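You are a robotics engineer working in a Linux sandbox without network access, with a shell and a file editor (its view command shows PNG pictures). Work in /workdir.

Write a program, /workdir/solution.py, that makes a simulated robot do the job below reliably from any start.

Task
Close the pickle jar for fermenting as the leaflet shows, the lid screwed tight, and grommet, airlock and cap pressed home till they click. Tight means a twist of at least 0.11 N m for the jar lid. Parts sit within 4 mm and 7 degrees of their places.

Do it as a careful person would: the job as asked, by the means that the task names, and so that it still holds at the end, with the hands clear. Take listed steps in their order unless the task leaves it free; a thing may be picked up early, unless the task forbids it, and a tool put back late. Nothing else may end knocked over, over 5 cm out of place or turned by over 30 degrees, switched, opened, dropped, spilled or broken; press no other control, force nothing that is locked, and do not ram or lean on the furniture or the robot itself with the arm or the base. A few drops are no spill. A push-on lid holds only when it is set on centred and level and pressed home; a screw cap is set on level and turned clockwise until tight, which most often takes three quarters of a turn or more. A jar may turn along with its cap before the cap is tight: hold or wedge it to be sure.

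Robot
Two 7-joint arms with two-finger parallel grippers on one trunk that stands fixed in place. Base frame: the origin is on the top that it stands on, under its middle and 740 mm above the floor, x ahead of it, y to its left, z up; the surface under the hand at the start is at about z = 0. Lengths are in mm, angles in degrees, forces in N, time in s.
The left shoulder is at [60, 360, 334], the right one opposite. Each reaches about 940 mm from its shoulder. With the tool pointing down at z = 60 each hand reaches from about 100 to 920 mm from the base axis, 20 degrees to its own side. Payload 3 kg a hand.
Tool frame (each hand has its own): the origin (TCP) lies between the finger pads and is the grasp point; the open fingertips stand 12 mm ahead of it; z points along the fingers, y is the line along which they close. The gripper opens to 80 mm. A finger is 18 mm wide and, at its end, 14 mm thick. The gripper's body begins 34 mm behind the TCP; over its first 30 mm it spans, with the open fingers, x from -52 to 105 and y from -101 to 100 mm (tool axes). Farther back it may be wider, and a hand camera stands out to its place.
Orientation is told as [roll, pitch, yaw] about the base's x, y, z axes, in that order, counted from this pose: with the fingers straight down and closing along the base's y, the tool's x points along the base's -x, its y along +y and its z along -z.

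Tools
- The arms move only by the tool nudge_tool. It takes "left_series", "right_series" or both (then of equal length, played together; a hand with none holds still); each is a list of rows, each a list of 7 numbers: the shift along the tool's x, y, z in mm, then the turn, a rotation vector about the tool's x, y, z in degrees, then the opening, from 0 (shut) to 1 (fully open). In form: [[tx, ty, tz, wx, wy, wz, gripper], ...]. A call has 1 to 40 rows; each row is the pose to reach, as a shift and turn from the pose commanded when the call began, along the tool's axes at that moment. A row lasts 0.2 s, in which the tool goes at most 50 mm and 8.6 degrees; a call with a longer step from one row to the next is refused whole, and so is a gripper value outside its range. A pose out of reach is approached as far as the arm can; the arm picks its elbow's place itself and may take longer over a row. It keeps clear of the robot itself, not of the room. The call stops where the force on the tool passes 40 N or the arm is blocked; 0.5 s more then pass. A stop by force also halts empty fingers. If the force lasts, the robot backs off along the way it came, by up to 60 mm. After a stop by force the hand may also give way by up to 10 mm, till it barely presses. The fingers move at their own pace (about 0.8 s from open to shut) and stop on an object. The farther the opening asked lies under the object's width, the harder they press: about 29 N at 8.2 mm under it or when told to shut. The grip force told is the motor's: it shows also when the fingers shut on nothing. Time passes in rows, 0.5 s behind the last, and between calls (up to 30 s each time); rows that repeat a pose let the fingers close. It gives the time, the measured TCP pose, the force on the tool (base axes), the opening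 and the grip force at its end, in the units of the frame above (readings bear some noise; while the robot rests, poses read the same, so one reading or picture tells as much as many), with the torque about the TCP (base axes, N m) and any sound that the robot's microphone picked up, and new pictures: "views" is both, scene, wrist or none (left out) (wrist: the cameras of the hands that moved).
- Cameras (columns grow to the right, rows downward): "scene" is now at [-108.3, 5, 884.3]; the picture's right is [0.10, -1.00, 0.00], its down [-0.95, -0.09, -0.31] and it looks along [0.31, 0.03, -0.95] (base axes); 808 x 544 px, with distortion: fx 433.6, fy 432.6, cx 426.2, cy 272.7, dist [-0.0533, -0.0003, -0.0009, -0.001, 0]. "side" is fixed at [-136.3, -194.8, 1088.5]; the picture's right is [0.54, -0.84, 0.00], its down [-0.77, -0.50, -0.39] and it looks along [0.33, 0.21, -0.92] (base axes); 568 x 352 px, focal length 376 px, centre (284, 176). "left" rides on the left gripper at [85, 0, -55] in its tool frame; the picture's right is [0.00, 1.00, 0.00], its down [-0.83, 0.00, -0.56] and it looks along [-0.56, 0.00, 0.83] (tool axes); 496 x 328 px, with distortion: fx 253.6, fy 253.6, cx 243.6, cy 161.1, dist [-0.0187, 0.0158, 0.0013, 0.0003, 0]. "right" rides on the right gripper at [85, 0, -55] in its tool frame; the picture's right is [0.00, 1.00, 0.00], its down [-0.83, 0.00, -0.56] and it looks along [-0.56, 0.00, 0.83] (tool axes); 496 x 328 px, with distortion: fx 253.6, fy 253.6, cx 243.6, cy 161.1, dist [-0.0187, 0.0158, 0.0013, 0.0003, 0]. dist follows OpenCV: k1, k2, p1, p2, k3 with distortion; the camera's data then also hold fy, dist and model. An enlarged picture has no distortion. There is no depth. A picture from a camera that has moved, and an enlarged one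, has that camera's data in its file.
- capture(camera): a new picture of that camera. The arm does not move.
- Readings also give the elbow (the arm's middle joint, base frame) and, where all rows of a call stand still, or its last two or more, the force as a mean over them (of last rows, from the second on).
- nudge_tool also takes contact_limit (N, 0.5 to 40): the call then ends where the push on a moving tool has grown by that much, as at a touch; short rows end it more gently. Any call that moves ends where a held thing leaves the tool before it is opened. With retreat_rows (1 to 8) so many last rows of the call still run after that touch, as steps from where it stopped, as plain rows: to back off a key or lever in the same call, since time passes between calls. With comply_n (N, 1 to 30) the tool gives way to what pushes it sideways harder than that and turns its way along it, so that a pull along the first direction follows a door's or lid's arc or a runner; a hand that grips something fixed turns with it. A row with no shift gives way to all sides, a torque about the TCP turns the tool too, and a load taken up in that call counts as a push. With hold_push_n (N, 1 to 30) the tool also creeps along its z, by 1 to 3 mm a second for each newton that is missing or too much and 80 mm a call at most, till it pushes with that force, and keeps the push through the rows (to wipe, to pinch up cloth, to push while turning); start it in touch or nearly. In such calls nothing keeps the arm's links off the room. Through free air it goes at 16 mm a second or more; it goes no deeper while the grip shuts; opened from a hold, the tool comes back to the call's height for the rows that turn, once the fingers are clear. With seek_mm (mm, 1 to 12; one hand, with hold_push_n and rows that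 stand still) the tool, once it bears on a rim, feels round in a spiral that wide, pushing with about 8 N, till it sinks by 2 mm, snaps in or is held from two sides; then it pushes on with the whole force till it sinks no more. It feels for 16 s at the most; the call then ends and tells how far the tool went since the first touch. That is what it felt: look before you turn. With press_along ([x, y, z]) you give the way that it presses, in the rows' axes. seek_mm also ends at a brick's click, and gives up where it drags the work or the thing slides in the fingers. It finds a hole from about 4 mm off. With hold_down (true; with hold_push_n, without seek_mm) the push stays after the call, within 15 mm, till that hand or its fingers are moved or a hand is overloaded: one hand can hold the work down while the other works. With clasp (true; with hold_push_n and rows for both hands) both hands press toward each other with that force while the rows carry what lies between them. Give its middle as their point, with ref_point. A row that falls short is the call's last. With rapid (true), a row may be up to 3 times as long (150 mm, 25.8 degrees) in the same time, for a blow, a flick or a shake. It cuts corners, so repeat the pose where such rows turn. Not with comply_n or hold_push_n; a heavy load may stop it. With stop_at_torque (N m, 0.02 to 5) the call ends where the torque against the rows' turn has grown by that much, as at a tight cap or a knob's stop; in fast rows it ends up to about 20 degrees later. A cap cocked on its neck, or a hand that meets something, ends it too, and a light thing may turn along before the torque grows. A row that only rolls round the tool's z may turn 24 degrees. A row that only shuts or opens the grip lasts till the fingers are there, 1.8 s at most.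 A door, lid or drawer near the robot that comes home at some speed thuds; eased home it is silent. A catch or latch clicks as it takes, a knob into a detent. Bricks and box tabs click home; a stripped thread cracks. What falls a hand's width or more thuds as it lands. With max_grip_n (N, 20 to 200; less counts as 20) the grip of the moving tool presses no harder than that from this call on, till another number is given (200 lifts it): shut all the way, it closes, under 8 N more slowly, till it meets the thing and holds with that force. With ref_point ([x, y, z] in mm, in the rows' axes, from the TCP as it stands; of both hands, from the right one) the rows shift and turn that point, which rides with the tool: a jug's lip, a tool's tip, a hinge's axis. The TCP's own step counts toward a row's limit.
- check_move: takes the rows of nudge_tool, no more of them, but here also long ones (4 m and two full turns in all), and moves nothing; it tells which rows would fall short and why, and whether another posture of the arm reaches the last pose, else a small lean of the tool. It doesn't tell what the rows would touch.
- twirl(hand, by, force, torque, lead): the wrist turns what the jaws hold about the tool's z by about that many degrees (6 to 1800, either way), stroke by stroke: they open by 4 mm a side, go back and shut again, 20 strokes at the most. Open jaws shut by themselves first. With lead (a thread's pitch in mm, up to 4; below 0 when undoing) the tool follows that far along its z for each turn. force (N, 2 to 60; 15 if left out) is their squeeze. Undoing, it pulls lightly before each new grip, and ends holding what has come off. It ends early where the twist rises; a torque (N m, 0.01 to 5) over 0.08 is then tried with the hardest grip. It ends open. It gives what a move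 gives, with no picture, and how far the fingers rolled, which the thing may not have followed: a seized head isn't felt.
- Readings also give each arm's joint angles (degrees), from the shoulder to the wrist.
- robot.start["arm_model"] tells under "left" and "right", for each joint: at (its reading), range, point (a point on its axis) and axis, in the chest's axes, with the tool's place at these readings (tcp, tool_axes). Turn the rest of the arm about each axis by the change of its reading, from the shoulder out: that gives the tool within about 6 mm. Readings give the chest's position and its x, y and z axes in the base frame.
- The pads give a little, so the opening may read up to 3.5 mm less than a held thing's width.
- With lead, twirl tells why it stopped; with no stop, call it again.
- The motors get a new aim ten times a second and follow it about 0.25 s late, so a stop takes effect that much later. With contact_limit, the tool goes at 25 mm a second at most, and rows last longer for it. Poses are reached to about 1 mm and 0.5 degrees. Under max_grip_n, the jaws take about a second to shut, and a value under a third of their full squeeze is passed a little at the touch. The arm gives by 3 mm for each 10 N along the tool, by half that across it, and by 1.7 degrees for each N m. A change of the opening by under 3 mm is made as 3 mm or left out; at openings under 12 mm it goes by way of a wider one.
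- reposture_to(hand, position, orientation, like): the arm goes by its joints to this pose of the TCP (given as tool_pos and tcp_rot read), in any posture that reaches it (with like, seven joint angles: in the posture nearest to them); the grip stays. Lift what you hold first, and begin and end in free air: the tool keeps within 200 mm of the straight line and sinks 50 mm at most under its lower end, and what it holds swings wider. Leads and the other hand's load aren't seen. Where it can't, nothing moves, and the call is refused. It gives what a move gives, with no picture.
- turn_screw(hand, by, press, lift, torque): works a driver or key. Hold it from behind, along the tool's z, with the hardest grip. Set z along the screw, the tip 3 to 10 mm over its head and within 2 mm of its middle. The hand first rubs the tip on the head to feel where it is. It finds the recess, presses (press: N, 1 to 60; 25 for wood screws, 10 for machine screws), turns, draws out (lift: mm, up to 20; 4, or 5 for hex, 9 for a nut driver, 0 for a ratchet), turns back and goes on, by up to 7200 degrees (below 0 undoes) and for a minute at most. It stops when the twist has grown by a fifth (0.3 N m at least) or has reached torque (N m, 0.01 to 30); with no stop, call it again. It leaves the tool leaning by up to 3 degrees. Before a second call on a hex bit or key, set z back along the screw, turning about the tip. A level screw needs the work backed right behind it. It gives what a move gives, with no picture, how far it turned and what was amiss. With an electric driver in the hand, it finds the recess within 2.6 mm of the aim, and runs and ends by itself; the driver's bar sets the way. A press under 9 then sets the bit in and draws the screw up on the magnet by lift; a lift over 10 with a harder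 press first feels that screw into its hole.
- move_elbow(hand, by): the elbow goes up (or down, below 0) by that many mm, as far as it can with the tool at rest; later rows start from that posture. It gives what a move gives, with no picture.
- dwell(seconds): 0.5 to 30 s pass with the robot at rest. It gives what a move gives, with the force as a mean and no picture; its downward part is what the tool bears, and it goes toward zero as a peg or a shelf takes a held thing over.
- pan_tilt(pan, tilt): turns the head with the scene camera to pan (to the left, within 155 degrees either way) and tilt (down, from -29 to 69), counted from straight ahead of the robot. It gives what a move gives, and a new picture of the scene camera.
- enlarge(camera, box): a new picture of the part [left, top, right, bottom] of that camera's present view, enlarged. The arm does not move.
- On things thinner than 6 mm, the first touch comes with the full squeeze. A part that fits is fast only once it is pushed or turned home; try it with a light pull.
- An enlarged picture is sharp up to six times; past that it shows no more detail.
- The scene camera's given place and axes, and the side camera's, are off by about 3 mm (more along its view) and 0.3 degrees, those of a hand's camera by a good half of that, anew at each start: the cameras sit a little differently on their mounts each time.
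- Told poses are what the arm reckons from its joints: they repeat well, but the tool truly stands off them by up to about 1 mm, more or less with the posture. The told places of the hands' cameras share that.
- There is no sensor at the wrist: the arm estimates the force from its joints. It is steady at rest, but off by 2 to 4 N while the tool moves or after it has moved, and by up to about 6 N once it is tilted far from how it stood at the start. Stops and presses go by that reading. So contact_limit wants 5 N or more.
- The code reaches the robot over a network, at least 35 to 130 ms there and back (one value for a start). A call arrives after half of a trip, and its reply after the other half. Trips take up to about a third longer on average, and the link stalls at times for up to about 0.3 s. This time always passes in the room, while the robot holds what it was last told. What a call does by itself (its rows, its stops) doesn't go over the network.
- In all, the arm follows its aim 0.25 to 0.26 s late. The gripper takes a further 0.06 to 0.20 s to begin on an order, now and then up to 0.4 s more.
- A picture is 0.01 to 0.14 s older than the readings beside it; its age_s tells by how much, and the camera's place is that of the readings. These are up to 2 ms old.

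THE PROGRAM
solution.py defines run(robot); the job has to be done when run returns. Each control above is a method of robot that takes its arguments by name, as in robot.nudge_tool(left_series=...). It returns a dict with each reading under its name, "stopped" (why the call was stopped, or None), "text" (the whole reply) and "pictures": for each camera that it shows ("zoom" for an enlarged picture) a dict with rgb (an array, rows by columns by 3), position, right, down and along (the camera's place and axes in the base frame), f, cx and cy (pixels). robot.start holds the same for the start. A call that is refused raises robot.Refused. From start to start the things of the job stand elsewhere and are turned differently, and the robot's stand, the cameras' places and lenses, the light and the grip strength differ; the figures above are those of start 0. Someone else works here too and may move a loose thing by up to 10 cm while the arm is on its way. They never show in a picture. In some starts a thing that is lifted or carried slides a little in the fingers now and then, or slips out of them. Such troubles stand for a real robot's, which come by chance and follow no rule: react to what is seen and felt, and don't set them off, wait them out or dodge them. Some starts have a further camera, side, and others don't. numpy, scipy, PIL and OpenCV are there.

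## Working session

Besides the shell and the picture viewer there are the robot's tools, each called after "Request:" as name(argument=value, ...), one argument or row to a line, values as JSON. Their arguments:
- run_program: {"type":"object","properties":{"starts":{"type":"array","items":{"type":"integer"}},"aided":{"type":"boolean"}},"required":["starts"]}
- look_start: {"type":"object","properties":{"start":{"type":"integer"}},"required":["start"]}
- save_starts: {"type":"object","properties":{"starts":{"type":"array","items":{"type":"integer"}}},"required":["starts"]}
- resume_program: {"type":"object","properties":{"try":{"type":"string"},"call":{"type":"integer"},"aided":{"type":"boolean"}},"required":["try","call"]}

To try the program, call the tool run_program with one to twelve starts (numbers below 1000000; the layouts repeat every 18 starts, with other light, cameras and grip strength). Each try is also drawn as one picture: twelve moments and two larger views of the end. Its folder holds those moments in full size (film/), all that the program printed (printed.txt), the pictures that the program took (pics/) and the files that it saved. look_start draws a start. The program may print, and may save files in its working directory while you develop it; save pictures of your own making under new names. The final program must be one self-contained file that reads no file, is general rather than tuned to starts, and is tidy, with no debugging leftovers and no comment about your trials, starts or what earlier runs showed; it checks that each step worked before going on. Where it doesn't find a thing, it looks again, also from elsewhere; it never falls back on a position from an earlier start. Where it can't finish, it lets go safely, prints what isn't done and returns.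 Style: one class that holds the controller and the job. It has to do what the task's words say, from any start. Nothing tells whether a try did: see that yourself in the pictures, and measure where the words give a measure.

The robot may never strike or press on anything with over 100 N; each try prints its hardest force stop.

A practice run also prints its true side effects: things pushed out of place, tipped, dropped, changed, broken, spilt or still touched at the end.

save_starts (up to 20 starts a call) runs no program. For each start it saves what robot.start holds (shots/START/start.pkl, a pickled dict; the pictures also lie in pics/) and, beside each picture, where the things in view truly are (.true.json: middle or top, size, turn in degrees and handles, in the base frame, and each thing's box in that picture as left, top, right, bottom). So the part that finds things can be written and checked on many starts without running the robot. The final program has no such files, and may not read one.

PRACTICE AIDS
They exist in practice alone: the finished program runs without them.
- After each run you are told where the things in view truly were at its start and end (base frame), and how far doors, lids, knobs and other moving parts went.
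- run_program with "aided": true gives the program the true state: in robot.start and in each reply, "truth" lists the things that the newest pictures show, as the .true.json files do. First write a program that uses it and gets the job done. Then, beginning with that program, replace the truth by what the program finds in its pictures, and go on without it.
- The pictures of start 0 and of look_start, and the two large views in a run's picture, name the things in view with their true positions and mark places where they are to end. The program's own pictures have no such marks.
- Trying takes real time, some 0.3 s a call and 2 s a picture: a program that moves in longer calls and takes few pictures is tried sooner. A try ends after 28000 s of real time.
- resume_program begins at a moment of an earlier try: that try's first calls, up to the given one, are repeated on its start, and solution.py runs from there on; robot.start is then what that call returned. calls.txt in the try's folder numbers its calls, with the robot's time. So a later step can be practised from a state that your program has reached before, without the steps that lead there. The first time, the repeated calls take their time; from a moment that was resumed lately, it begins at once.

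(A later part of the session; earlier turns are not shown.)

```bash
cd /workdir && cat e5.py; echo ------; cat e6.py; echo -----; cat mk.sh; echo ----; cat x1.py; echo ----; cat res2.py; echo; cat devlog.py
```

```text
_pick=Logged.pick_up; DROPPED=[]; REALLY=[]
def pick_and_drop(j,name):
    _pick(j,name)
    if name not in TUMBLERS or name in DROPPED: return
    DROPPED.append(name); rng=np.random.default_rng([int(abs(x)*7) for x in j.things['jar'][0]]+[len(DROPPED)]); hand=j.held[0]; w=j.reading[hand+'_width']
    if rng.random()>(0.6 if name=='bell' else 0.15): return
    REALLY.append(name)
    if name in FOOT_HEIGHTS and rng.random()<.6:
        j.move(hand,*j.way_back[hand][1]); j.way_back[hand]=j.way_back[hand][:1]
        row=j.row(hand,*j.way_back[hand][0]); row=row/np.linalg.norm(row[:3])*38
        j.call('nudge_tool',**{hand+'_series':[[*map(float,row*k),(w+(10 if name=='grommet' else 4))/80] for k in (.5,1.5,2.5,3.5)]})
    else:
        spots=j.free_spots(name)
        for lean,h in ([(150,190),(130,150)] if name!='airlock' and rng.random()<.7 else [])+[(85,70),(55,45),(0,100)]:
            if any(j.carry_to(s+h*UP,20,lean=lean) for s in spots[:3]): break
        j.grip(hand,w+12)
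    j.opening[hand]=w+12; j.call('dwell',seconds=3); j.grip(hand,79); log('   DROPPED',name); j.check_held()
Logged.pick_up=pick_and_drop
Logged.fixed_cameras=lambda s:['scene']
_sl=Logged.search_leaflet
def sl(s,v):
    o=_sl(s,v); t=s.T.get('leaflet',{}); log('   LEAF',len(v),'%.2f'%o[0],r1(o[1]),t.get('centre'),t.get('yaw')); return o
Logged.search_leaflet=sl
def run(robot):
    j=Logged(robot); t0=time.time()
    try: j.run()
    except Exception: log(traceback.format_exc()); print(traceback.format_exc()[-300:])
    print('real',round(time.time()-t0),'dropped',REALLY,'attempts',j.tries,len(j.heard))
------
def trial(j,name,rng):
    j.attempt=0
    j.pick_up(name); hand=j.held[0]; w=j.reading[hand+'_width']; jar=j.things['jar'][0]
    spots=j.bare_spots(); spots=spots[np.abs(np.linalg.norm((spots-jar)[:,:2],axis=1)-125)<20]; spots=spots[j.fixed_gap(spots[:,None]+20*UP,np.zeros(1),[name])>45]
    spots=spots[rng.permutation(len(spots))][:6]
    done=False
    for lean,h in [(85,110),(55,90),(30,120),(0,150)]:
        if any(j.carry_to(s+h*UP,20,lean=lean) for s in spots): done=True; break
    if not done: log('   NO DROP SPOT')
    j.grip(hand,w+12); j.call('dwell',seconds=3); j.grip(hand,79); log('   DROPPED',name)
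    forced=[1]
    def rf(n):
        if forced: forced.pop(); return None
        return Logged.reach_for(j,n)
    j.reach_for=rf
    def mount(n):
        j.fetch(n); j.set_down(); j.back_away()
    j.mount=mount
    for attempt in range(1,4):
        j.attempt=attempt
        try:
            j.recover(name); mount(name); print(name,'ok',attempt,round(j.reading['time'])); break
        except RuntimeError as e: print(name,attempt,e)
    del j.reach_for
    j.back_away()
    if j.held: j.set_down()
    j.stray=None; j.gone=getattr(j,'gone',[])+[name]
    j.loose=lambda: [n for n in Logged.loose(j) if n not in j.gone]
def run(robot):
    j=Logged(robot); t0=time.time()
    try:
        for hand in HANDS: j.calibrate(hand, robot.start["pictures"][hand])
        j.survey(SLICES); rng=np.random.default_rng(int(abs(j.things['jar'][0][0])))
        for name in [('grommet','airlock'),('bell','grommet'),('bell','airlock')][rng.integers(3)]: trial(j,name,rng)
    except Exception: log(traceback.format_exc()); print(traceback.format_exc()[-400:])
    print('real',round(time.time()-t0))
-----
python3 - "$1" <<'G'
import lib,sys
open('solution.py','w').write(lib.build()+open('devlog.py').read()+open(sys.argv[1] or 'e.py').read())
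G
----
def run(robot):
    j=resumed(robot); t0=time.time()
    try:
        jar=np.array([139.,47,0]); j.things['jar']=(jar,UP)
        for n in ('press','weight','lid','grommet'): j.things[n]=(np.r_[jar[:2],PARTS[n].seat],UP); j.stack.append(n)
        j.done=j.stack[:3]; j.stray='grommet'; j.leaflet=(424,283,88); j.block=np.array([295.,-137,113])
        j.things.update(airlock=(np.array([307.,-164,8]),UP),bell=(np.array([256.,333,0]),UP),cap=(np.array([58.,-163,0]),UP))
        j.persevere('grommet'); print('grommet ok',j.attempt,j.clicked); j.done.append('grommet')
        j.persevere('airlock'); j.done.append('airlock')
        for name in ('bell','cap'):
            j.persevere(name); j.attempt=1
            print(name,'seated: found',j.find_on_jar(name),j.in_place(name),j.things[name]); j.things[name]=(j.seat(name),UP); j.done.append(name)
        j.retire()
    except Exception: log(traceback.format_exc()); print(traceback.format_exc()[-500:])
    print('real',round(time.time()-t0))
----
import sys,lib
start,exp=sys.argv[1:3]
pre=f'''
class Proxy:
    def __init__(s,r): s.r=r; s.start=pickle.load(open('/workdir/shots/{start}/start.pkl','rb'))
    def __getattr__(s,k): return getattr(s.r,k)
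def resumed(robot):
    j=Logged(Proxy(robot))
    for h in HANDS: j.calibrate(h,j.robot.start['pictures'][h])
    j.reading=robot.start
    for h in HANDS: j.opening[h]=robot.start[h+'_width']
    return j
'''
open('solution.py','w').write(lib.build()+open('devlog.py').read()+pre+open(exp).read())


import pickle, time, traceback, sys
LOG=open('log.txt','w',buffering=1)
def log(*a): print(*a,file=LOG)
def r1(v): return np.round(np.asarray(v,float),1).tolist()
class Logged(PickleJarRobot):
    T={}; heard=[]; n=0; npic=0
    def call(self, control, **a):
        try: r=PickleJarRobot.call(self,control,**a)
        except self.robot.Refused as e:
            log('   REFUSED',control,str(e)[:150]); raise
        self.n+=1
        if 'truth' in r: self.T=dict(self.T,**{t['name'].split()[-1]:t for t in r['truth']})
        h=a.get('hand') or ('left' if 'left_series' in a else 'right')
        ex=[x[x.find("):")+1:][:110] for x in r['text'].split('\n') if not x.startswith(('left_','right_','time','chest','head','stops so','every row','truth')) and 'joints allow' not in x]
        self.heard+=[x[7:] for x in ex if x.startswith('heard')]+[x[7:] for x in r['text'].split('\n') if x.startswith('heard')][:0]
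        ex=[x for x in ex if 'hardest press' not in x]
        if control in('enlarge','capture'): return r
        if control=='check_move':
            if ex: log('   check',ex)
            return r
        o={k:v for k,v in a.items() if k not in('left_series','right_series','hand','position','orientation','like')}
        log('%6.1f %s %s'%(r['time'],control[:5],h[0]),r[h+'_tool_pos'],r[h+'_tcp_rot'],'F',r[h+'_force'],'Mz',r[h+'_moment'][2],'w',r[h+'_width'],r[h+'_grip_force'],np.round(r[h+'_joint angles']).astype(int).tolist() if r.get('stopped') and 'asked' not in r['stopped'] else '',o or '',ex or '')
        return r
    def err(self,name,place,axis):
        t=self.T.get(name)
        if not t: return ''
        return 'err %s tilt %s'%(r1(place+axis*t['size'][2]/2*(1 if t['tilt']<20 else 1)-t['centre']),t['tilt'])
    def fit(self,picture,name,place,axis,freedoms,spans,others=(),trust=0.):
        out=PickleJarRobot.fit(self,picture,name,place,axis,freedoms,spans,others,trust)
        self.npic+=1
        pickle.dump(dict(picture=picture,name=name,place=place,axis=axis,freedoms=freedoms,spans=spans,others=others,out=out,truth=self.T),open('fit%03d_%s.pkl'%(self.npic,name),'wb'))
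        log('   FIT%03d %s %s moved %s lean %.1f q %.2f'%(self.npic,name,r1(out[0]),r1(out[0]-place),np.degrees(np.arccos(min(1,out[1][2]))),out[2]),self.err(name,*out[:2]))
        return out
    def look(self,cameras):
        V=PickleJarRobot.look(self,cameras)
        for v in V:
            self.npic+=1
            pickle.dump(dict(view={k:x for k,x in v.items() if k not in('colour','cover')},reading={k:x for k,x in self.reading.items() if k not in('pictures','truth')},things=dict(self.things),held=self.held,done=list(self.done),leaflet=self.leaflet,block=self.block,truth=self.T),open('view%03d.pkl'%self.npic,'wb'))
        return V
    def look_round(self,name,spot):
        V=PickleJarRobot.look_round(self,name,spot); self.npic+=1
        pickle.dump(dict(views=[{k:x for k,x in v.items() if k not in('colour',)} for v in V],name=name,spot=spot,things=dict(self.things),leaflet=self.leaflet,block=self.block,truth=self.T),open('round%03d_%s.pkl'%(self.npic,name),'wb'))
        return V
    def fit_silhouette(self,views,name,centre):
        out=PickleJarRobot.fit_silhouette(self,views,name,centre); log('   SIL%03d'%self.npic,name,len(views),'views',r1(centre),r1(out[0]),'tilt %.0f q %.2f'%(self.angle(out[1],UP),out[2])); return out
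    def end_light(self,views,name,c,o):
        x=PickleJarRobot.end_light(self,views,name,c,o); log('   END',r1(o),'%.2f'%x); return x
    def locate(self,name,near):
        ok=PickleJarRobot.locate(self,name,near); t=self.T.get(name,{})
        log('   LOCATE',name,ok,r1(near),*(('tilt %.0f'%self.angle(self.things[name][1],UP),self.err(name,*self.things[name])) if ok else (t.get('centre'),t.get('tilt')))); return ok
    def bring_foot(self,foot,within,lean=0.):
        if lean or self.angle(self.held[3],-UP)>8: log('   SLANT %.0f lean %d'%(self.angle(self.held[3],-UP),lean))
        return PickleJarRobot.bring_foot(self,foot,within,lean)
    def search(self,views,name,*a,**k):
        out=PickleJarRobot.search(self,views,name,*a,**k)
        was=self.things.get(name)
        if len(views)>1 or (out[1]>0.3 and was is not None and np.linalg.norm((out[0]-was[0])[:2])>15): log('   search',name,len(views),r1(out[0]),'%.2f'%out[1],self.err(name,out[0],UP))
        return out
    def way_clear(self,*a):
        ok=PickleJarRobot.way_clear(self,*a)
        if not ok: log('   WAY not clear')
        return ok
    def approach(self,plans):
        p=PickleJarRobot.approach(self,plans)
        if plans: log('   plan',p and (p['hand'],'park',p['park'],'room',round(p['room']),r1(p['joints'])))
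        return p
def traced(n):
    f=getattr(Logged,n)
    def g(self,*a,**k):
        log('==',n,*[x for x in a if isinstance(x,str)])
        try: return f(self,*a,**k)
        except Exception as e:
            log('!!',n,repr(e)[:200]); raise
    setattr(Logged,n,g)
for n in "drag_out survey pick_up set_down insert mount screw_lid recover tamp tug secure inspect retire".split():
    if hasattr(Logged,n): traced(n)
_rec=Logged.recover; Logged.tries=[]
def _r(self,name): self.tries.append(name); return _rec(self,name)
Logged.recover=_r
```

```bash
cd /workdir && cat src/d_move.py src/e_vision.py src/f_shapes.py
```

```text
    # ------------------------------------------------------------------ motion

    def call(self, control, **arguments):
        """Runs one of the robot's controls and keeps its readings, and whether a part was heard to click or pop."""
        reply = getattr(self.robot, control)(**arguments)
        if "time" in reply and "left_tool_pos" in reply:
            self.reading = reply
        heard = " ".join(line for line in reply["text"].splitlines() if line.startswith("heard"))
        self.clicked |= "snap" in heard
        self.doubts += "pop" in heard
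        return reply

    def pose(self, hand):
        return np.array(self.reading[hand + "_tool_pos"]), self.rotation(*self.reading[hand + "_tcp_rot"])

    def joints(self, hand):
        return np.array(self.reading[hand + "_joint angles"])

    def row(self, hand, place, axes):
        """The shift and turn, along the tool's axes, that lead from the present pose to this one."""
        here, present = self.pose(hand)
        return np.r_[present.T @ (place - here), Rotation.from_matrix(present.T @ axes).as_rotvec(degrees=True)]

    def play(self, hand, rows, **options):
        """Plays rows of shift and turn at the present opening and gives the reason for a stop, if any."""
        series = [[*map(float, row), self.opening[hand] / FULL_OPENING] for row in rows]
        return self.call("nudge_tool", **{hand + "_series": series}, **options)["stopped"]

    def glide(self, hand, place, axes, pace=30.0, **options):
        """Goes in a straight line, easing in and out, and gives the reason for a stop, if any."""
        row = self.row(hand, place, axes)
        count = int(min(36, np.ceil(max(np.linalg.norm(row[:3]) / pace, np.linalg.norm(row[3:]) / 7, 1))))
        shares = np.linspace(0, 1, count + 1)[1:] if count < 4 else np.r_[np.arange(0.5, count) / count, 1]
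        return self.play(hand, np.outer(shares, row), **options)

    def move(self, hand, place, axes, pace=30.0, within=3.0, **options):
        """Goes to a pose through free air and makes sure that the tool is there."""
        for _ in range(4):
            miss = self.row(hand, place, axes)
            distance = np.linalg.norm(miss[:3])
            if distance < within and np.linalg.norm(miss[3:]) < max(within / 2, 0.5):
                return
            aim = place if distance > 2 else place + 0.35 * (self.pose(hand)[0] - place)
            stopped = self.glide(hand, aim, axes, pace, **options)
            if stopped:
                break
        if stopped or np.linalg.norm(self.pose(hand)[0] - place) > max(within, 3):
            raise self.blocked(hand, stopped)

    def blocked(self, hand, stopped):
        """Notes the arm's posture as one to plan round, and gives the error to raise."""
        self.dead_ends[hand].append(self.joints(hand))
        return RuntimeError(f"the {hand} hand does not get where it should ({stopped or 'out of reach'})")

    def grip(self, hand, opening, force=FULL_SQUEEZE):
        """Sets the fingers and waits for them; they shut gently, so as to jolt nothing, and only then squeeze."""
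        self.opening[hand] = float(np.clip(opening, 0, FULL_OPENING))
        self.play(hand, np.zeros((1 if opening else 3, 6)), max_grip_n=LIGHT_SQUEEZE)
        if not opening and force > LIGHT_SQUEEZE:
            self.play(hand, np.zeros((2, 6)), max_grip_n=force)

    def pinch(self, hand, name):
        """Grips a part on the jar, so slowly that a finger which touches first gives the jar no jolt."""
        width = PARTS[name].width
        openings = np.linspace(min(self.opening[hand], width + 9), width - 3, 20) / FULL_OPENING
        series = np.outer(openings, np.eye(7)[6]).tolist()
        self.call("nudge_tool", **{hand + "_series": series}, max_grip_n=LIGHT_SQUEEZE)
        self.grip(hand, 0, PARTS[name].squeeze)

    def reposture(self, hand, joints):
        """Swings the arm, high above the table, into this posture."""
        place, axes = self.tool_pose(hand, joints)
        angles = Rotation.from_matrix(axes @ TOOL_DOWN).as_euler("xyz", degrees=True)
        try:
            stopped = self.call("reposture_to", hand=hand, position=place.tolist(), orientation=angles.tolist(),
                                like=np.asarray(joints, float).tolist())["stopped"]
        except self.robot.Refused:
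            return False
        if stopped:
            raise RuntimeError(f"the {hand} arm was stopped on its way: {stopped}")
        return np.linalg.norm(self.pose(hand)[0] - place) < 10

    def rise(self, hand):
        """Takes the hand back up to travel height by the way that it came."""
        while self.way_back[hand]:
            place, axes = self.way_back[hand].pop()
            if place[2] > self.pose(hand)[0][2] - 2:
                self.move(hand, place, axes, pace=40, within=8)
        place, axes = self.pose(hand)
        if place[2] < TRAVEL_HEIGHT - 15:
            self.move(hand, np.r_[place[:2], TRAVEL_HEIGHT], axes, within=8)

    def park(self, hand, heading):
        """Folds an arm up out of the other's way, facing that many degrees outward."""
        if self.parked[hand] != heading:
            self.rise(hand)
            self.parked[hand] = heading if self.reposture(hand, np.array([-heading, *PARKED])) else None
        return self.parked[hand] == heading

    def approach(self, plans):
        """Brings a hand to the top of the first plan whose way down the robot finds clear, and gives that plan."""
        distinct = []
        for plan in plans:
            if len(distinct) < 8 and all(np.abs(plan["joints"] - known["joints"]).max() >= 8
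                                         for known in distinct if known["park"] == plan["park"]):
                distinct.append(plan)
        if plans:
            distinct.append(min(plans, key=lambda plan: np.abs(plan["joints"] - self.joints(plan["hand"])).sum()))
        for detour in (False, True):
            for plan in distinct[:4] if detour else distinct:
                hand, waypoints = plan["hand"], [plan["hover"], plan["place"] + LIFT * UP, plan["place"]]
                self.rise(hand)
                if self.park(self.other(hand), plan["park"]) and (not detour or self.park(hand, PARK_HEADINGS[0])):
                    self.parked[hand] = None
                    if self.reposture(hand, plan["joints"]) and self.reachable(hand, waypoints, plan["axes"]):
                        self.way_back[hand] = [(plan["top"], plan["axes"])]
                        return plan
        return None

    def way_clear(self, hand, places, axes):
        """Whether the arm, as it will move from its present posture, stays clear on its way through these places."""
        corners, postures = [self.pose(hand)[0], *places], [self.joints(hand)[None]]
        for start, end in zip(corners, corners[1:]):
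            for stop in np.linspace(start, end, 2 + int(np.linalg.norm(end - start) / 10))[1:]:
                postures.append(self.follow(hand, postures[-1], stop[None], axes[None], 3)[0])
        return self.link_gap(hand, np.vstack(postures)).min() > -0.5

    def reachable(self, hand, places, axes):
        """Whether the robot can take the hand through these places."""
        rows = [[*map(float, self.row(hand, place, axes)), self.opening[hand] / FULL_OPENING] for place in places]
        return (self.way_clear(hand, places, axes)
                and "fall short" not in self.call("check_move", **{hand + "_series": rows})["text"])

    def descend(self, hand, place, axes, **options):
        """Moves to a lower pose and notes it for the way back."""
        self.move(hand, place, axes, **options)
        self.way_back[hand].append((np.array(place), axes))

    # ------------------------------------------------------------------ seeing edges

    @staticmethod
    def project(picture, points):
        """The pixels at which points show in a picture, and their depths."""
        local = (points - picture["position"]) @ np.array([picture["right"], picture["down"], picture["along"]]).T
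        x, y = np.moveaxis(np.clip(local[..., :2] / np.maximum(local[..., 2:], 1), -1.6, 1.6), -1, 0)
        if "dist" in picture:
            k1, k2, p1, p2, k3 = picture["dist"]
            r2 = x * x + y * y
            gain = 1 + r2 * (k1 + r2 * (k2 + r2 * k3))
            x, y = (x * gain + 2 * p1 * x * y + p2 * (r2 + 2 * x * x),
                    y * gain + 2 * p2 * x * y + p1 * (r2 + 2 * y * y))
        pixels = np.stack([picture["f"] * x + picture["cx"], picture.get("fy", picture["f"]) * y + picture["cy"]], -1)
        return pixels, local[..., 2]

    @staticmethod
    def sample(image, pixels):
        """The image's values at these pixels; zero outside it."""
        flat = pixels.reshape(-1, 2).astype(np.float32) - PIXEL_MIDDLE
        padded = np.resize(flat, (-(-len(flat) // 1024), 1024, 2))
        values = cv2.remap(image, padded, None, cv2.INTER_LINEAR).reshape(-1, *image.shape[2:])
        return values[:len(flat)].reshape(pixels.shape[:-1] + image.shape[2:])

    @staticmethod
    def edges(picture, blur):
        """The strength and direction of the colour edges, blurred by so many pixels, as a structure tensor."""
        image = cv2.GaussianBlur(picture["rgb"].astype(np.float32), (0, 0), blur)
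        grey = image.mean(axis=2, keepdims=True)
        level = cv2.GaussianBlur(grey, (0, 0), 5 * blur)[..., None] + 20
        image = np.dstack([grey, 2 * (image - grey)])
        across, down = (cv2.Sobel(image, cv2.CV_32F, *order) * 0.31 * blur / level for order in ((1, 0), (0, 1)))
        return np.dstack([(across * across).sum(2), (across * down).sum(2), (down * down).sum(2)])

    def support(self, picture, edges, points, tangents):
        """How clearly, from 0 to 1, the picture shows an edge along the tangent at each point."""
        pixels = self.project(picture, points)[0]
        u, v = np.moveaxis(self.project(picture, points + 0.1 * tangents)[0] - pixels, -1, 0)
        uu, uv, vv = np.moveaxis(self.sample(edges, pixels), -1, 0)
        across = np.maximum((uu * v * v - 2 * uv * u * v + vv * u * u) / (u * u + v * v + 1e-12), 0)
        strength = np.maximum(np.sqrt(across) - 2 * np.sqrt(np.maximum(uu + vv - across, 0)), 0)
        return strength / (strength + FAINT_EDGE)

    @staticmethod
    def lattice(spans, step):
        """All shifts within these spans, one step apart."""
        lines = [np.arange(-(span // step), span // step + 0.5) * step for span in spans]
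        return np.stack(np.meshgrid(*lines, indexing="ij"), -1).reshape(-1, len(spans))

    def climb(self, rate, best, step, finest):
        """Climbs from the given values to where the rating is highest, in ever smaller steps."""
        moves = self.lattice(np.ones(len(best)), 1)
        for _ in range(40):
            ratings = rate(best + step * moves)
            best = best + step * moves[ratings.argmax()]
            if not moves[ratings.argmax()].any():
                step /= 2
                if step < finest:
                    break
        return best, ratings.max()

    def calibrate(self, hand, picture):
        """Finds a hand camera's true place on its gripper from the dark-to-bright edges of the open fingers."""
        place, axes = self.pose(hand)
        half = round(self.reading[hand + "_width"]) / 2
        line = np.vstack([np.linspace(*edge, 16) for edge in FINGER_EDGES])
        dark, bright = (np.vstack([(line + [0, half + aside, 0]) * [1, side, 1] for side in (-1, 1)])
                        for aside in (-0.4, 0.4))
        grey = cv2.GaussianBlur(picture["rgb"].astype(np.float32).mean(axis=2), (0, 0), 0.8)

        def rate(shifts):
            pad, finger = (self.sample(grey, self.project(picture, place + (points - shifts[:, None]) @ axes.T)[0])
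                           for points in (dark, bright))
            return np.sqrt(np.maximum(finger - pad, 0)).mean(axis=1)

        shifts = self.lattice((7, 7, 7), 0.5)
        shift = self.climb(rate, shifts[rate(shifts).argmax()], 0.25, 0.03)[0]
        self.mounts[hand] = {key: np.asarray(picture[key]) @ axes for key in ("right", "down", "along")}
        self.mounts[hand]["position"] = (picture["position"] - place) @ axes + shift

    def mounted(self, hand, picture):
        """A hand camera's picture with its calibrated place and the fingers that show in it."""
        place, axes = self.pose(hand)
        picture = dict(picture, **{key: axes @ vector for key, vector in self.mounts[hand].items()})
        return dict(picture, position=place + picture["position"], hand=(place, axes, self.reading[hand + "_width"]))

    # ------------------------------------------------------------------ fitting shapes

    @staticmethod
    def extent(name):
        """A thing's radius and height."""
        return max(body[0] for body in SHAPES[name][0]), SHAPES[name][0][-1][2]

    @staticmethod
    def unit(vector):
        return vector / np.maximum(np.linalg.norm(vector, axis=-1, keepdims=True), 1e-9)

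    @staticmethod
    def surface(name, place, axis, margin=0.0):
        """Points all over a thing's mantle."""
        turn = np.radians(np.arange(0, 360, 18))
        rim = np.c_[np.cos(turn), np.sin(turn)] @ np.linalg.svd(axis[None])[2][1:]
        return np.vstack([place + height * axis + (radius + margin) * rim
                          for radius, *ends in SHAPES[name][0] for height in np.linspace(*ends, 4)])

    @staticmethod
    def behind(name, place, axis, points, eye):
        """Which of the points a thing hides from the eye."""
        along, rise = (points - place) @ axis, (eye - points) @ axis + 1e-9
        start = points - place - along[..., None] * axis
        drift = eye - points - rise[..., None] * axis
        nearest = -(start * drift).sum(-1) / ((drift * drift).sum(-1) + 1e-9)
        hidden = np.zeros(along.shape, bool)
        for radius, low, high in SHAPES[name][0]:
            enter, leave = np.clip(np.sort([(low + 0.3 - along) / rise, (high - 0.3 - along) / rise], axis=0), 0, 1)
            passing = start + np.clip(nearest, enter, leave)[..., None] * drift
            hidden |= (leave > enter) & (np.linalg.norm(passing, axis=-1) < radius - 0.3)
        return hidden

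    def behind_fingers(self, picture, points):
        """Which of the points the fingers hide from their hand's camera."""
        place, axes, width = picture["hand"]
        eye, local = (picture["position"] - place) @ axes, (points - place) @ axes
        hidden = np.zeros(points.shape[:-1], bool)
        for box in FINGER_BOXES:
            for side in (-1, 1):
                corners = np.add(box, [0, width / 2, 0]) * [1, side, 1]
                enter, leave = np.sort([(corner - local) / (eye - local + 1e-9) for corner in corners], axis=0)
                hidden |= np.maximum(enter.max(-1), 0) < leave.min(-1)
        return hidden

    def outline(self, name, place, axis, picture, others=()):
        """Points on those edges of a thing that the picture can show, and the edges' directions there."""
        eye = picture["position"]
        aside = self.unit(np.cross(axis, eye - place + 1e-6))
        toward = np.cross(aside, axis)
        bodies, marks = SHAPES[name]
        points, tangents = [], []
        for radius, low, high in bodies:
            lean = min(radius / ((eye - place) @ toward), 1)
            heights = np.arange(low + 1.5, high, 3)[:, None]
            for side in (-1, 1) if lean < 0.9 else ():
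                points.append(place + heights * axis + radius * (lean * toward + side * np.sqrt(1 - lean ** 2) * aside))
                tangents.append(np.tile(axis, (len(heights), 1)))
        for radius, height in [(radius, end) for radius, *ends in bodies for end in ends] + marks:
            turn = np.linspace(0, 2 * np.pi, int(30 + radius), endpoint=False)[:, None]
            points.append(place + height * axis + radius * (np.cos(turn) * toward + np.sin(turn) * aside))
            tangents.append(np.cos(turn) * aside - np.sin(turn) * toward)
        opaque = sum(map(len, points[:-len(marks)] if name == "jar" else points))
        points, tangents = np.vstack(points), np.vstack(tangents)
        pixels = self.project(picture, points)[0]
        seen = ((pixels > 3) & (pixels < np.array(picture["rgb"].shape[1::-1]) - 3)).all(axis=1)
        seen[:opaque] &= ~self.behind(name, place, axis, points[:opaque], eye)
        for solid in others:
            seen &= ~self.behind(*solid, points, eye)
        if "hand" in picture:
            seen &= ~self.behind_fingers(picture, points)
        return points[seen], tangents[seen]

    def fit(self, picture, name, place, axis, freedoms, spans, others=(), trust=0.0):
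        """Fits a thing's outline to the picture's edges; gives its place, its axis and how well it fits.

        Each freedom is a shift and a turn about the thing's middle, of about a millimetre, searched within its span.
        The given pose is kept unless another fits better by about as much as it is trusted.
        """
        freedoms, spans = np.array(freedoms, float), np.array(spans, float)
        half = self.extent(name)[1] / 2
        scale = picture["f"] / self.project(picture, place + half * axis)[1]
        step = max(1 / scale, (np.prod(2 * spans) / 2500) ** (1 / len(spans)))
        moves, moved_so_far, quality = self.lattice(spans, step), 0.0, 0.0
        for blur in (max(0.7 * step * scale, 1.2), 2.0, 1.2):
            points, tangents = self.outline(name, place, axis, picture, others)
            if len(points) < 25:
                return place, axis, 0.0
            edges, middle = self.edges(picture, blur), place + half * axis

            def rate(values):
                shifts = values @ freedoms
                turns = Rotation.from_rotvec(shifts[:, 3:]).as_matrix().transpose(0, 2, 1)
                moved = (points - middle) @ turns + middle + shifts[:, None, :3]
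                far = ((moved_so_far + values) ** 2).sum(axis=1)
                return self.support(picture, edges, moved, tangents @ turns).mean(axis=1) + trust * 4 / (far + 4)

            best, quality = self.climb(rate, moves[rate(moves).argmax()], 0.5 * blur / scale, 0.1 * blur / scale)
            axis = Rotation.from_rotvec((best @ freedoms)[3:]).apply(axis)
            place = middle + (best @ freedoms)[:3] - half * axis
            moves, moved_so_far = self.lattice(np.ones(len(spans)) * 2, 1) * 0.5 * blur / scale, moved_so_far + best
        return place, axis, quality - trust * 4 / (moved_so_far @ moved_so_far + 4)
```

```bash
cd /workdir && cat src/g_survey.py
```

```text
    # ------------------------------------------------------------------ finding things

    def view(self, picture, area=(TABLE_MIDDLE, (280, 520), 15), wood=None):
        """Adds to a picture the depth at which the robot shows in it and its colours relative to the table's wood.

        The wood's colour is measured in the area; if too little of it shows there and none is given, there is no view.
        """
        balls = [self.mast] + [np.c_[self.bulk(hand, self.joints(hand))[0], self.balls[:, 3]] for hand in HANDS]
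        for hand in HANDS:
            place, axes = self.pose(hand)
            fingers = self.finger_balls(self.reading[hand + "_width"])
            balls.append(np.c_[place + fingers[:, :3] @ axes.T, fingers[:, 3] + 4])
        balls = np.vstack(balls)
        pixels, depths = self.project(picture, balls[:, :3])
        slant = np.linalg.norm(balls[:, :3] - picture["position"], axis=1) / np.maximum(depths, 1)
        cover = np.full(picture["rgb"].shape[:2], UNCOVERED, np.float32)
        for i in np.argsort(-depths):
            if depths[i] > 1.5 * balls[i, 3] + 40 and slant[i] < 1.8:
                radius = (balls[i, 3] + 2) * picture["f"] / depths[i] * np.sqrt(slant[i])
                cv2.circle(cover, tuple(pixels[i].astype(int).tolist()), int(radius) + 1, float(depths[i]), -1)
        red, green, blue = np.moveaxis(np.log(picture["rgb"].astype(np.float32) + 6), -1, 0)
        view = dict(picture, cover=cover, colour=np.dstack([red - green, blue - green, green]))
        table = self.ground(*area)
        colours = self.sample(view["colour"], self.project(view, table)[0])
        woody = self.in_sight(view, table) & (np.abs(colours[..., :2] - WOOD) < WOOD_SPREAD).all(axis=-1)
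        if woody.sum() >= 60:
            wood = np.median(colours[woody], axis=0)
        return None if wood is None else dict(view, colour=view["colour"] - wood, wood=wood)

    def in_sight(self, view, points):
        """Which points lie in the picture and are not hidden by the robot."""
        pixels, depths = self.project(view, points)
        return (depths > 50) & (self.sample(view["cover"], pixels) > depths)

    def cover(self, view, points):
        """Marks the part of a view that a convex thing with these points on it takes up."""
        pixels, depths = self.project(view, points)
        near = depths > 0.55 * np.linalg.norm(points - view["position"], axis=1)
        if near.sum() > 2:
            cv2.fillConvexPoly(view["cover"], cv2.convexHull(pixels[near].astype(np.int32)), 0)

    def cover_thing(self, view, name, place, axis):
        self.cover(view, self.surface(name, place, axis, 3))

    def cover_leaflet(self, view):
        if self.leaflet is not None:
            x, y, heading = self.leaflet
            along, across = self.lattice((1, 1), 0.0625).T
            faces = np.c_[along / 2, across / 2, 1 - np.abs(across)] * LEAFLET
            self.cover(view, faces @ self.turn(-heading) + [x, y, 0])

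    @staticmethod
    def likeness(colours, name):
        """How surely, from 0 to 1, each colour is that of the named thing rather than of wood or anything else."""
        own, wood = (np.exp(-0.5 * (((colours - mean) / spread) ** 2).sum(-1))
                     for mean, spread in (COLOURS[name], COLOURS["wood"]))
        return (own / (own + (name != "wood") * wood + 0.05)).astype(np.float32)

    def layer(self, view, name, ground, height):
        """On a level grid at this height: where the view sees, and where it sees the thing's colour and wood."""
        points = ground + height * UP
        seen = self.in_sight(view, points).astype(np.float32)
        colours = self.sample(view["colour"], self.project(view, points)[0])
        own = np.max([self.likeness(colours, part) for part in [name] + self.stack * (name == "jar")], axis=0)
        return np.dstack([seen, seen * own, seen * self.likeness(colours, "wood")])

    @staticmethod
    def ground(middle, spans, step):
        """A grid of points on the table."""
        x, y = (centre + np.arange(-span, span + 1, step) for centre, span in zip(middle, spans))
        return np.dstack(np.meshgrid(x, y, [0.0], indexing="ij")).reshape(len(x), len(y), 3)

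    @staticmethod
    def average(image, mask):
        return cv2.filter2D(image, -1, (mask / mask.sum()).astype(np.float32), borderType=cv2.BORDER_CONSTANT)

    def search(self, views, name, middle=TABLE_MIDDLE, spans=TABLE_SPANS, heights=()):
        """Where the views best show a patch of a thing's colour and size with wood round it, and how well."""
        radius, heights = SLICES[name][0], heights or SLICES[name][1]
        step = 2.5 if radius < 20 else 4.0
        ground = self.ground(middle, spans, step) + PARTS["lid"].seat * (name == self.vessel() == "lid") * UP
        distance = np.linalg.norm(self.ground((0, 0), [step * ((radius + 18) // step)] * 2, step), axis=-1)
        total, weight = 0, 0.25
        for view in views:
            layers = np.array([self.layer(view, name, ground, height) for height in heights])
            layers = np.dstack([layers[..., :2].min(axis=0), layers[..., 0].min(axis=0) * layers[..., 2].max(axis=0)])
            inside = self.average(layers, distance < radius - 1)
            ring = self.average(layers, (distance > radius + 4) & (distance < radius + 16))
            sight = inside[..., 0] ** 2 * np.clip(ring[..., 0], 0, 1) ** 0.5
            inside, ring = (part / (part[..., :1] + 0.01) for part in (inside, ring))
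            total = total + sight * (inside[..., 1] - ring[..., 1]) * (0.25 + 0.75 * ring[..., 2])
            weight = weight + sight
        score = total / weight
        best = np.unravel_index(score.argmax(), score.shape)
        return ground[best] + FOOT_HEIGHTS.get(name, 0) * UP, score[best]

    def search_leaflet(self, views):
        """How well at best the views show the leaflet near the jar, with wood round it, and its place and heading."""
        jar = self.search(views, "jar")[0]
        ground, local = self.ground(jar[:2], [LEAFLET_RANGE + 240] * 2, 10), self.ground((0, 0), (270, 270), 10)
        shares = np.array([0.02, 0.3, 0.6, 0.85])
        layers = np.array([[self.layer(view, "leaflet", ground, z) for view in views] for z in shares * LEAFLET[2]])
        paper = (layers @ [1, 1, -3]).sum(axis=1) / (layers[..., 0].sum(axis=1) + 0.5)
        wood, apart = layers[0, ..., 2].max(axis=0), np.linalg.norm(ground - jar, axis=-1)
        # It cannot stand on bare wood, still less where the jar, the mast or an arm's foot does.
        solid = np.min([apart, np.linalg.norm(ground, axis=-1), self.foot_distance(ground) - 40], axis=0) < 35
        found = []
        for heading in range(0, 180, 4):
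            turned = np.moveaxis(local @ self.turn(heading), -1, 0)
            along, across = np.abs(turned[0]) - LEAFLET[0] / 2, np.abs(turned[1]) - LEAFLET[1] / 2
            ring = np.abs(np.maximum(along, across) - 20) < 15
            # The pale floor beyond the table has no wood both at an end and along a side.
            end, side = (np.maximum(*(self.average(wood, ring & (edge < 0) & half) for half in (way > 0, way < 0)))
                         for edge, way in zip((across, along), turned))
            score = np.mean([self.average(level, np.maximum(along, across + share * LEAFLET[1] / 2) < 0)
                             for share, level in zip(shares, paper)], axis=0)
            free = self.average(wood + 100 * solid, np.maximum(along, across) < 0) < 0.2
            score = score * self.average(wood, ring) * np.minimum(end, side) * free * (apart < LEAFLET_RANGE)
            best = np.unravel_index(score.argmax(), score.shape)
            found.append((score[best], (*ground[best][:2], heading)))
        return max(found)

    def search_rear(self, views):
        """How far back a railing may stand: just beyond where the views from straight above show the table to end."""
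        ground = self.ground((-100, 0), (100, 300), 10)
        layers = [self.layer(view, "wood", ground, 0) * (view["along"][2] < -0.99) for view in views]
        seen, _, wood = np.sum(layers, axis=(0, 2)).T
        return min(RAILINGS[0], ground[wood > seen / 2 + 2, 0, 0].min(initial=0) - 70)

    def picture(self, camera):
        picture = self.call("capture", camera=camera)["pictures"][camera]
        return self.mounted(camera, picture) if camera in HANDS else picture

    def look(self, cameras):
        """New views of these cameras, as far as they show the table, with a held part covered."""
        views = [view for view in map(self.view, map(self.picture, cameras)) if view is not None]
        for view in views if self.held else ():
            self.cover_thing(view, *self.held_part())
        return views

    def covered(self, views, names):
        """Copies of the views with the leaflet and these things covered."""
        views = [dict(view, cover=view["cover"].copy()) for view in views]
        for view in views:
            self.cover_leaflet(view)
            for name in self.things.keys() & names:
                self.cover_thing(view, name, *self.things[name])
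        return views

    def fixed_cameras(self):
        return [camera for camera in self.robot.start["pictures"] if camera not in HANDS]

    def look_from(self, spot):
        """Points a hand's camera straight down from a spot high above the table and gives its view."""
        hands = [self.held[0]] if self.held else HANDS
        turns = [(self.rotation(0, CAMERA_PITCH, yaw), abs(yaw) / 20) for yaw in (0, -15, 15, -60, 60, 180)]
        offset = self.mounts[hands[0]]["position"]
        plan = self.approach(self.plan(hands, [(spot - axes @ offset, axes, cost, 0 * UP) for axes, cost in turns]))
        return self.look([plan["hand"]]) if plan else []

    def survey(self, wanted):
        """Looks over the table, from further places if need be, till the wanted things and the leaflet are found."""
        unsure = self.leaflet is None
        early = self.look(self.fixed_cameras()) if unsure else []
        self.views = self.look_from(np.array(LOOKOUTS[0], float))
        for count, spot in enumerate(LOOKOUTS[1:]):
            self.views += self.look_from(np.array(spot, float)) + self.look(self.fixed_cameras())
            if unsure:
                score, stand = self.search_leaflet(early + self.views)
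                self.leaflet = stand if score > LEAFLET_SIGHTED / 2 else None
                unsure, self.rear = score < LEAFLET_SIGHTED or not count, self.search_rear(self.views)
            found = self.find_things(max(1 - 0.1 * count, 0.6))
            missing = [name for name in wanted if name not in found]
            if not missing and not unsure and count >= min(self.attempt - 1, 3):
                break
        if missing:
            raise RuntimeError("this was not found: " + ", ".join(missing))

    def on_table(self, name):
        """Whether a large part shows clearly anywhere on the table."""
        views = [view for spot in LOOKOUTS for view in self.look_from(np.array(spot, float))]
        return self.spot(views + self.look(self.fixed_cameras()), name, self.loose(), 1) is not None

    def vessel(self):
        """The thing by which the jar is best seen from above."""
        return "lid" if "lid" in self.stack else "jar"

    def loose(self):
        """The jar and the parts that stand about, the largest first."""
        taken = ["jar", *self.stack, self.stray, self.held and self.held[1]]
        return [self.vessel()] + [name for name in SLICES if name not in taken]

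    def spot(self, views, name, others, strictness, *area):
        """Where the views show a thing clearly enough once the others are covered, or None."""
        stack = ["jar"] + self.stack if name != self.vessel() else []
        place, score = self.search(self.covered(views, others + stack), name, *area)
        return place if score > strictness * (JAR_SIGHTED if name == self.vessel() else SIGHTED) else None

    def find_things(self, strictness):
        """Searches the survey's views for the jar and the loose parts and gives those that show."""
        found = []
        for name in self.loose():
            area = ()
            if name == "airlock" and "grommet" in found:
                area = self.things["grommet"][0][:2], (75, 75)
            elif name == self.vessel() and self.stack:
                area = self.things[name][0][:2], (125, 125)
            place = self.spot(self.views, name, found, strictness * (0.75 if area else 1), *area)
            if place is not None:
                self.note(name, place)
                found.append(name)
        if {"grommet", "airlock"} <= set(found):
            one, another = (self.things[name][0][:2] for name in ("grommet", "airlock"))
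            self.block = np.r_[(one + another) / 2, np.degrees(np.arctan2(*(one - another)[::-1]))]
        return found

    def note(self, name, place):
        """Notes where a thing stands, and with it those that it stands together with."""
        stack = ["jar"] + self.stack
        was, axis = self.things.get(name, (place, UP))
        for other in self.things.keys() & stack if name in stack and name != "press" else ():
            self.things[other] = (self.things[other][0] + (place - was) * [1, 1, 0], UP)
        if name == "airlock" != self.stray and self.block is not None:
            self.block[:2] += (place - was)[:2]
        self.things[name] = (place, axis)

    def glance(self, hand):
        """Looks whether the things in a hand's view are still in their places, and tells if one has been moved."""
        views, moved = self.look([hand]), False
        for name in self.loose() if views else ():
            was, others = self.things[name][0], [other for other in self.loose() if other != name]
            place = self.spot(views, name, others, 1.25, was[:2], (125, 125))
            top = was + (SLICES[name][1][-1] - FOOT_HEIGHTS.get(name, 0)) * UP
            if (place is not None and np.linalg.norm((place - was)[:2]) > (28 if name == self.vessel() else 20)
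                    and self.in_sight(self.covered(views, others)[0], top)):
                self.note(name, place)
                moved = True
        return moved

    def zoom(self, hand, points, radius):
        """An enlarged picture, from a hand's camera, of all that lies within this radius of the points."""
        camera = self.mounted(hand, self.robot.start["pictures"][hand])
        size = np.array(camera["rgb"].shape[1::-1])
        pixels, depths = self.project(camera, np.array(points))
        reach = (radius * camera["f"] / np.maximum(depths, 30))[:, None] * 1.1
        box = np.clip([(pixels - reach).min(axis=0), (pixels + reach).max(axis=0)], 0, size).astype(int)
        if (box[1] - box[0]).min() < 12:
            raise RuntimeError(f"what the {hand} camera should see is out of its view")
        return self.mounted(hand, self.call("enlarge", camera=hand, box=box.ravel().tolist())["pictures"]["zoom"])

    def close_up(self, hand, name, place, axis, margin):
        """An enlarged picture of a thing, or of the top of a tall one."""
        radius, height = self.extent(name)
        return self.zoom(hand, place + np.outer([max(height - 90, 0), height], axis), radius + margin)

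    def pinpoint(self, hand, name, span, rise=0.0, trust=0.0):
        """Measures a standing thing's place in a close-up and gives it, with how well the outline fits."""
        place, axis = self.things[name]
        others = [self.held_part()] if self.held else []
        # Of a bell in the airlock the top still shows, through the cup's mouth.
        sunk = 8 * (name == "bell") * UP
        others += [(other, self.things[other][0] - sunk, UP) for other in self.stack if other != name]
        freedoms, spans = (np.r_[SLIDE, RAISE], (span, span, rise)) if rise else (SLIDE, (span, span))
        picture = self.close_up(hand, name, place, axis, span + 3)
        place, _, quality = self.fit(picture, name, place, axis, freedoms, spans, others, trust)
        return place, quality

    def held_part(self):
        """The name, place and axis of the part in the hand."""
        hand, name, offset, axis = self.held
        place, axes = self.pose(hand)
        return name, place + axes @ offset, axes @ axis

    def check_held(self):
        hand, name = self.held[:2]
        if abs(self.reading[hand + "_width"] - PARTS[name].width) > 7:
            if np.linalg.norm((self.held_part()[1] - self.seat(name))[:2]) < 25:
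                self.lost_over_jar = name
            self.held = None
            raise RuntimeError(f"the {name} is not in the {hand} hand")

    def measure_held(self, strict=True):
        """Measures in a close-up how the held part sits between the fingers."""
        self.check_held()
        hand = self.held[0]
        name, place, axis = self.held_part()
        tool, axes = self.pose(hand)
        picture = self.close_up(hand, name, place, axis, 10)
        swing = axes[:, 1] / max(self.extent(name)[0], self.extent(name)[1] / 2)
        freedoms, spans = [np.r_[axes[:, 0], 0, 0, 0], np.r_[axes[:, 2], 0, 0, 0], np.r_[0, 0, 0, swing]], (7, 7, 5)
        if self.angle(self.unit(picture["position"] - tool), axis) < 32:
            # Seen from its end, it does not show how it leans.
            freedoms, spans = freedoms[:2], spans[:2]
        if name == "grommet":
            # Squeezed flat between black pads, it shows too little for more than how far it has slid down.
            flattened = (self.reading[hand + "_width"] + 2) / (2 * self.extent(name)[0])
            picture["right"] = picture["right"] * min(flattened, 1)
            freedoms, spans = RAISE, (4,)
        for scope in (1, 1.8):
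            foot, lean, quality = self.fit(picture, name, place, axis, freedoms, scope * np.array(spans), trust=TRUST)
            if quality > (GLASS_FITS if name == "airlock" else FITS) or name == "grommet":
                self.held = (hand, name, (foot - tool) @ axes, lean @ axes)
                return
        if strict:
            raise RuntimeError(f"the {name} does not sit in the {hand} hand as it should")
```

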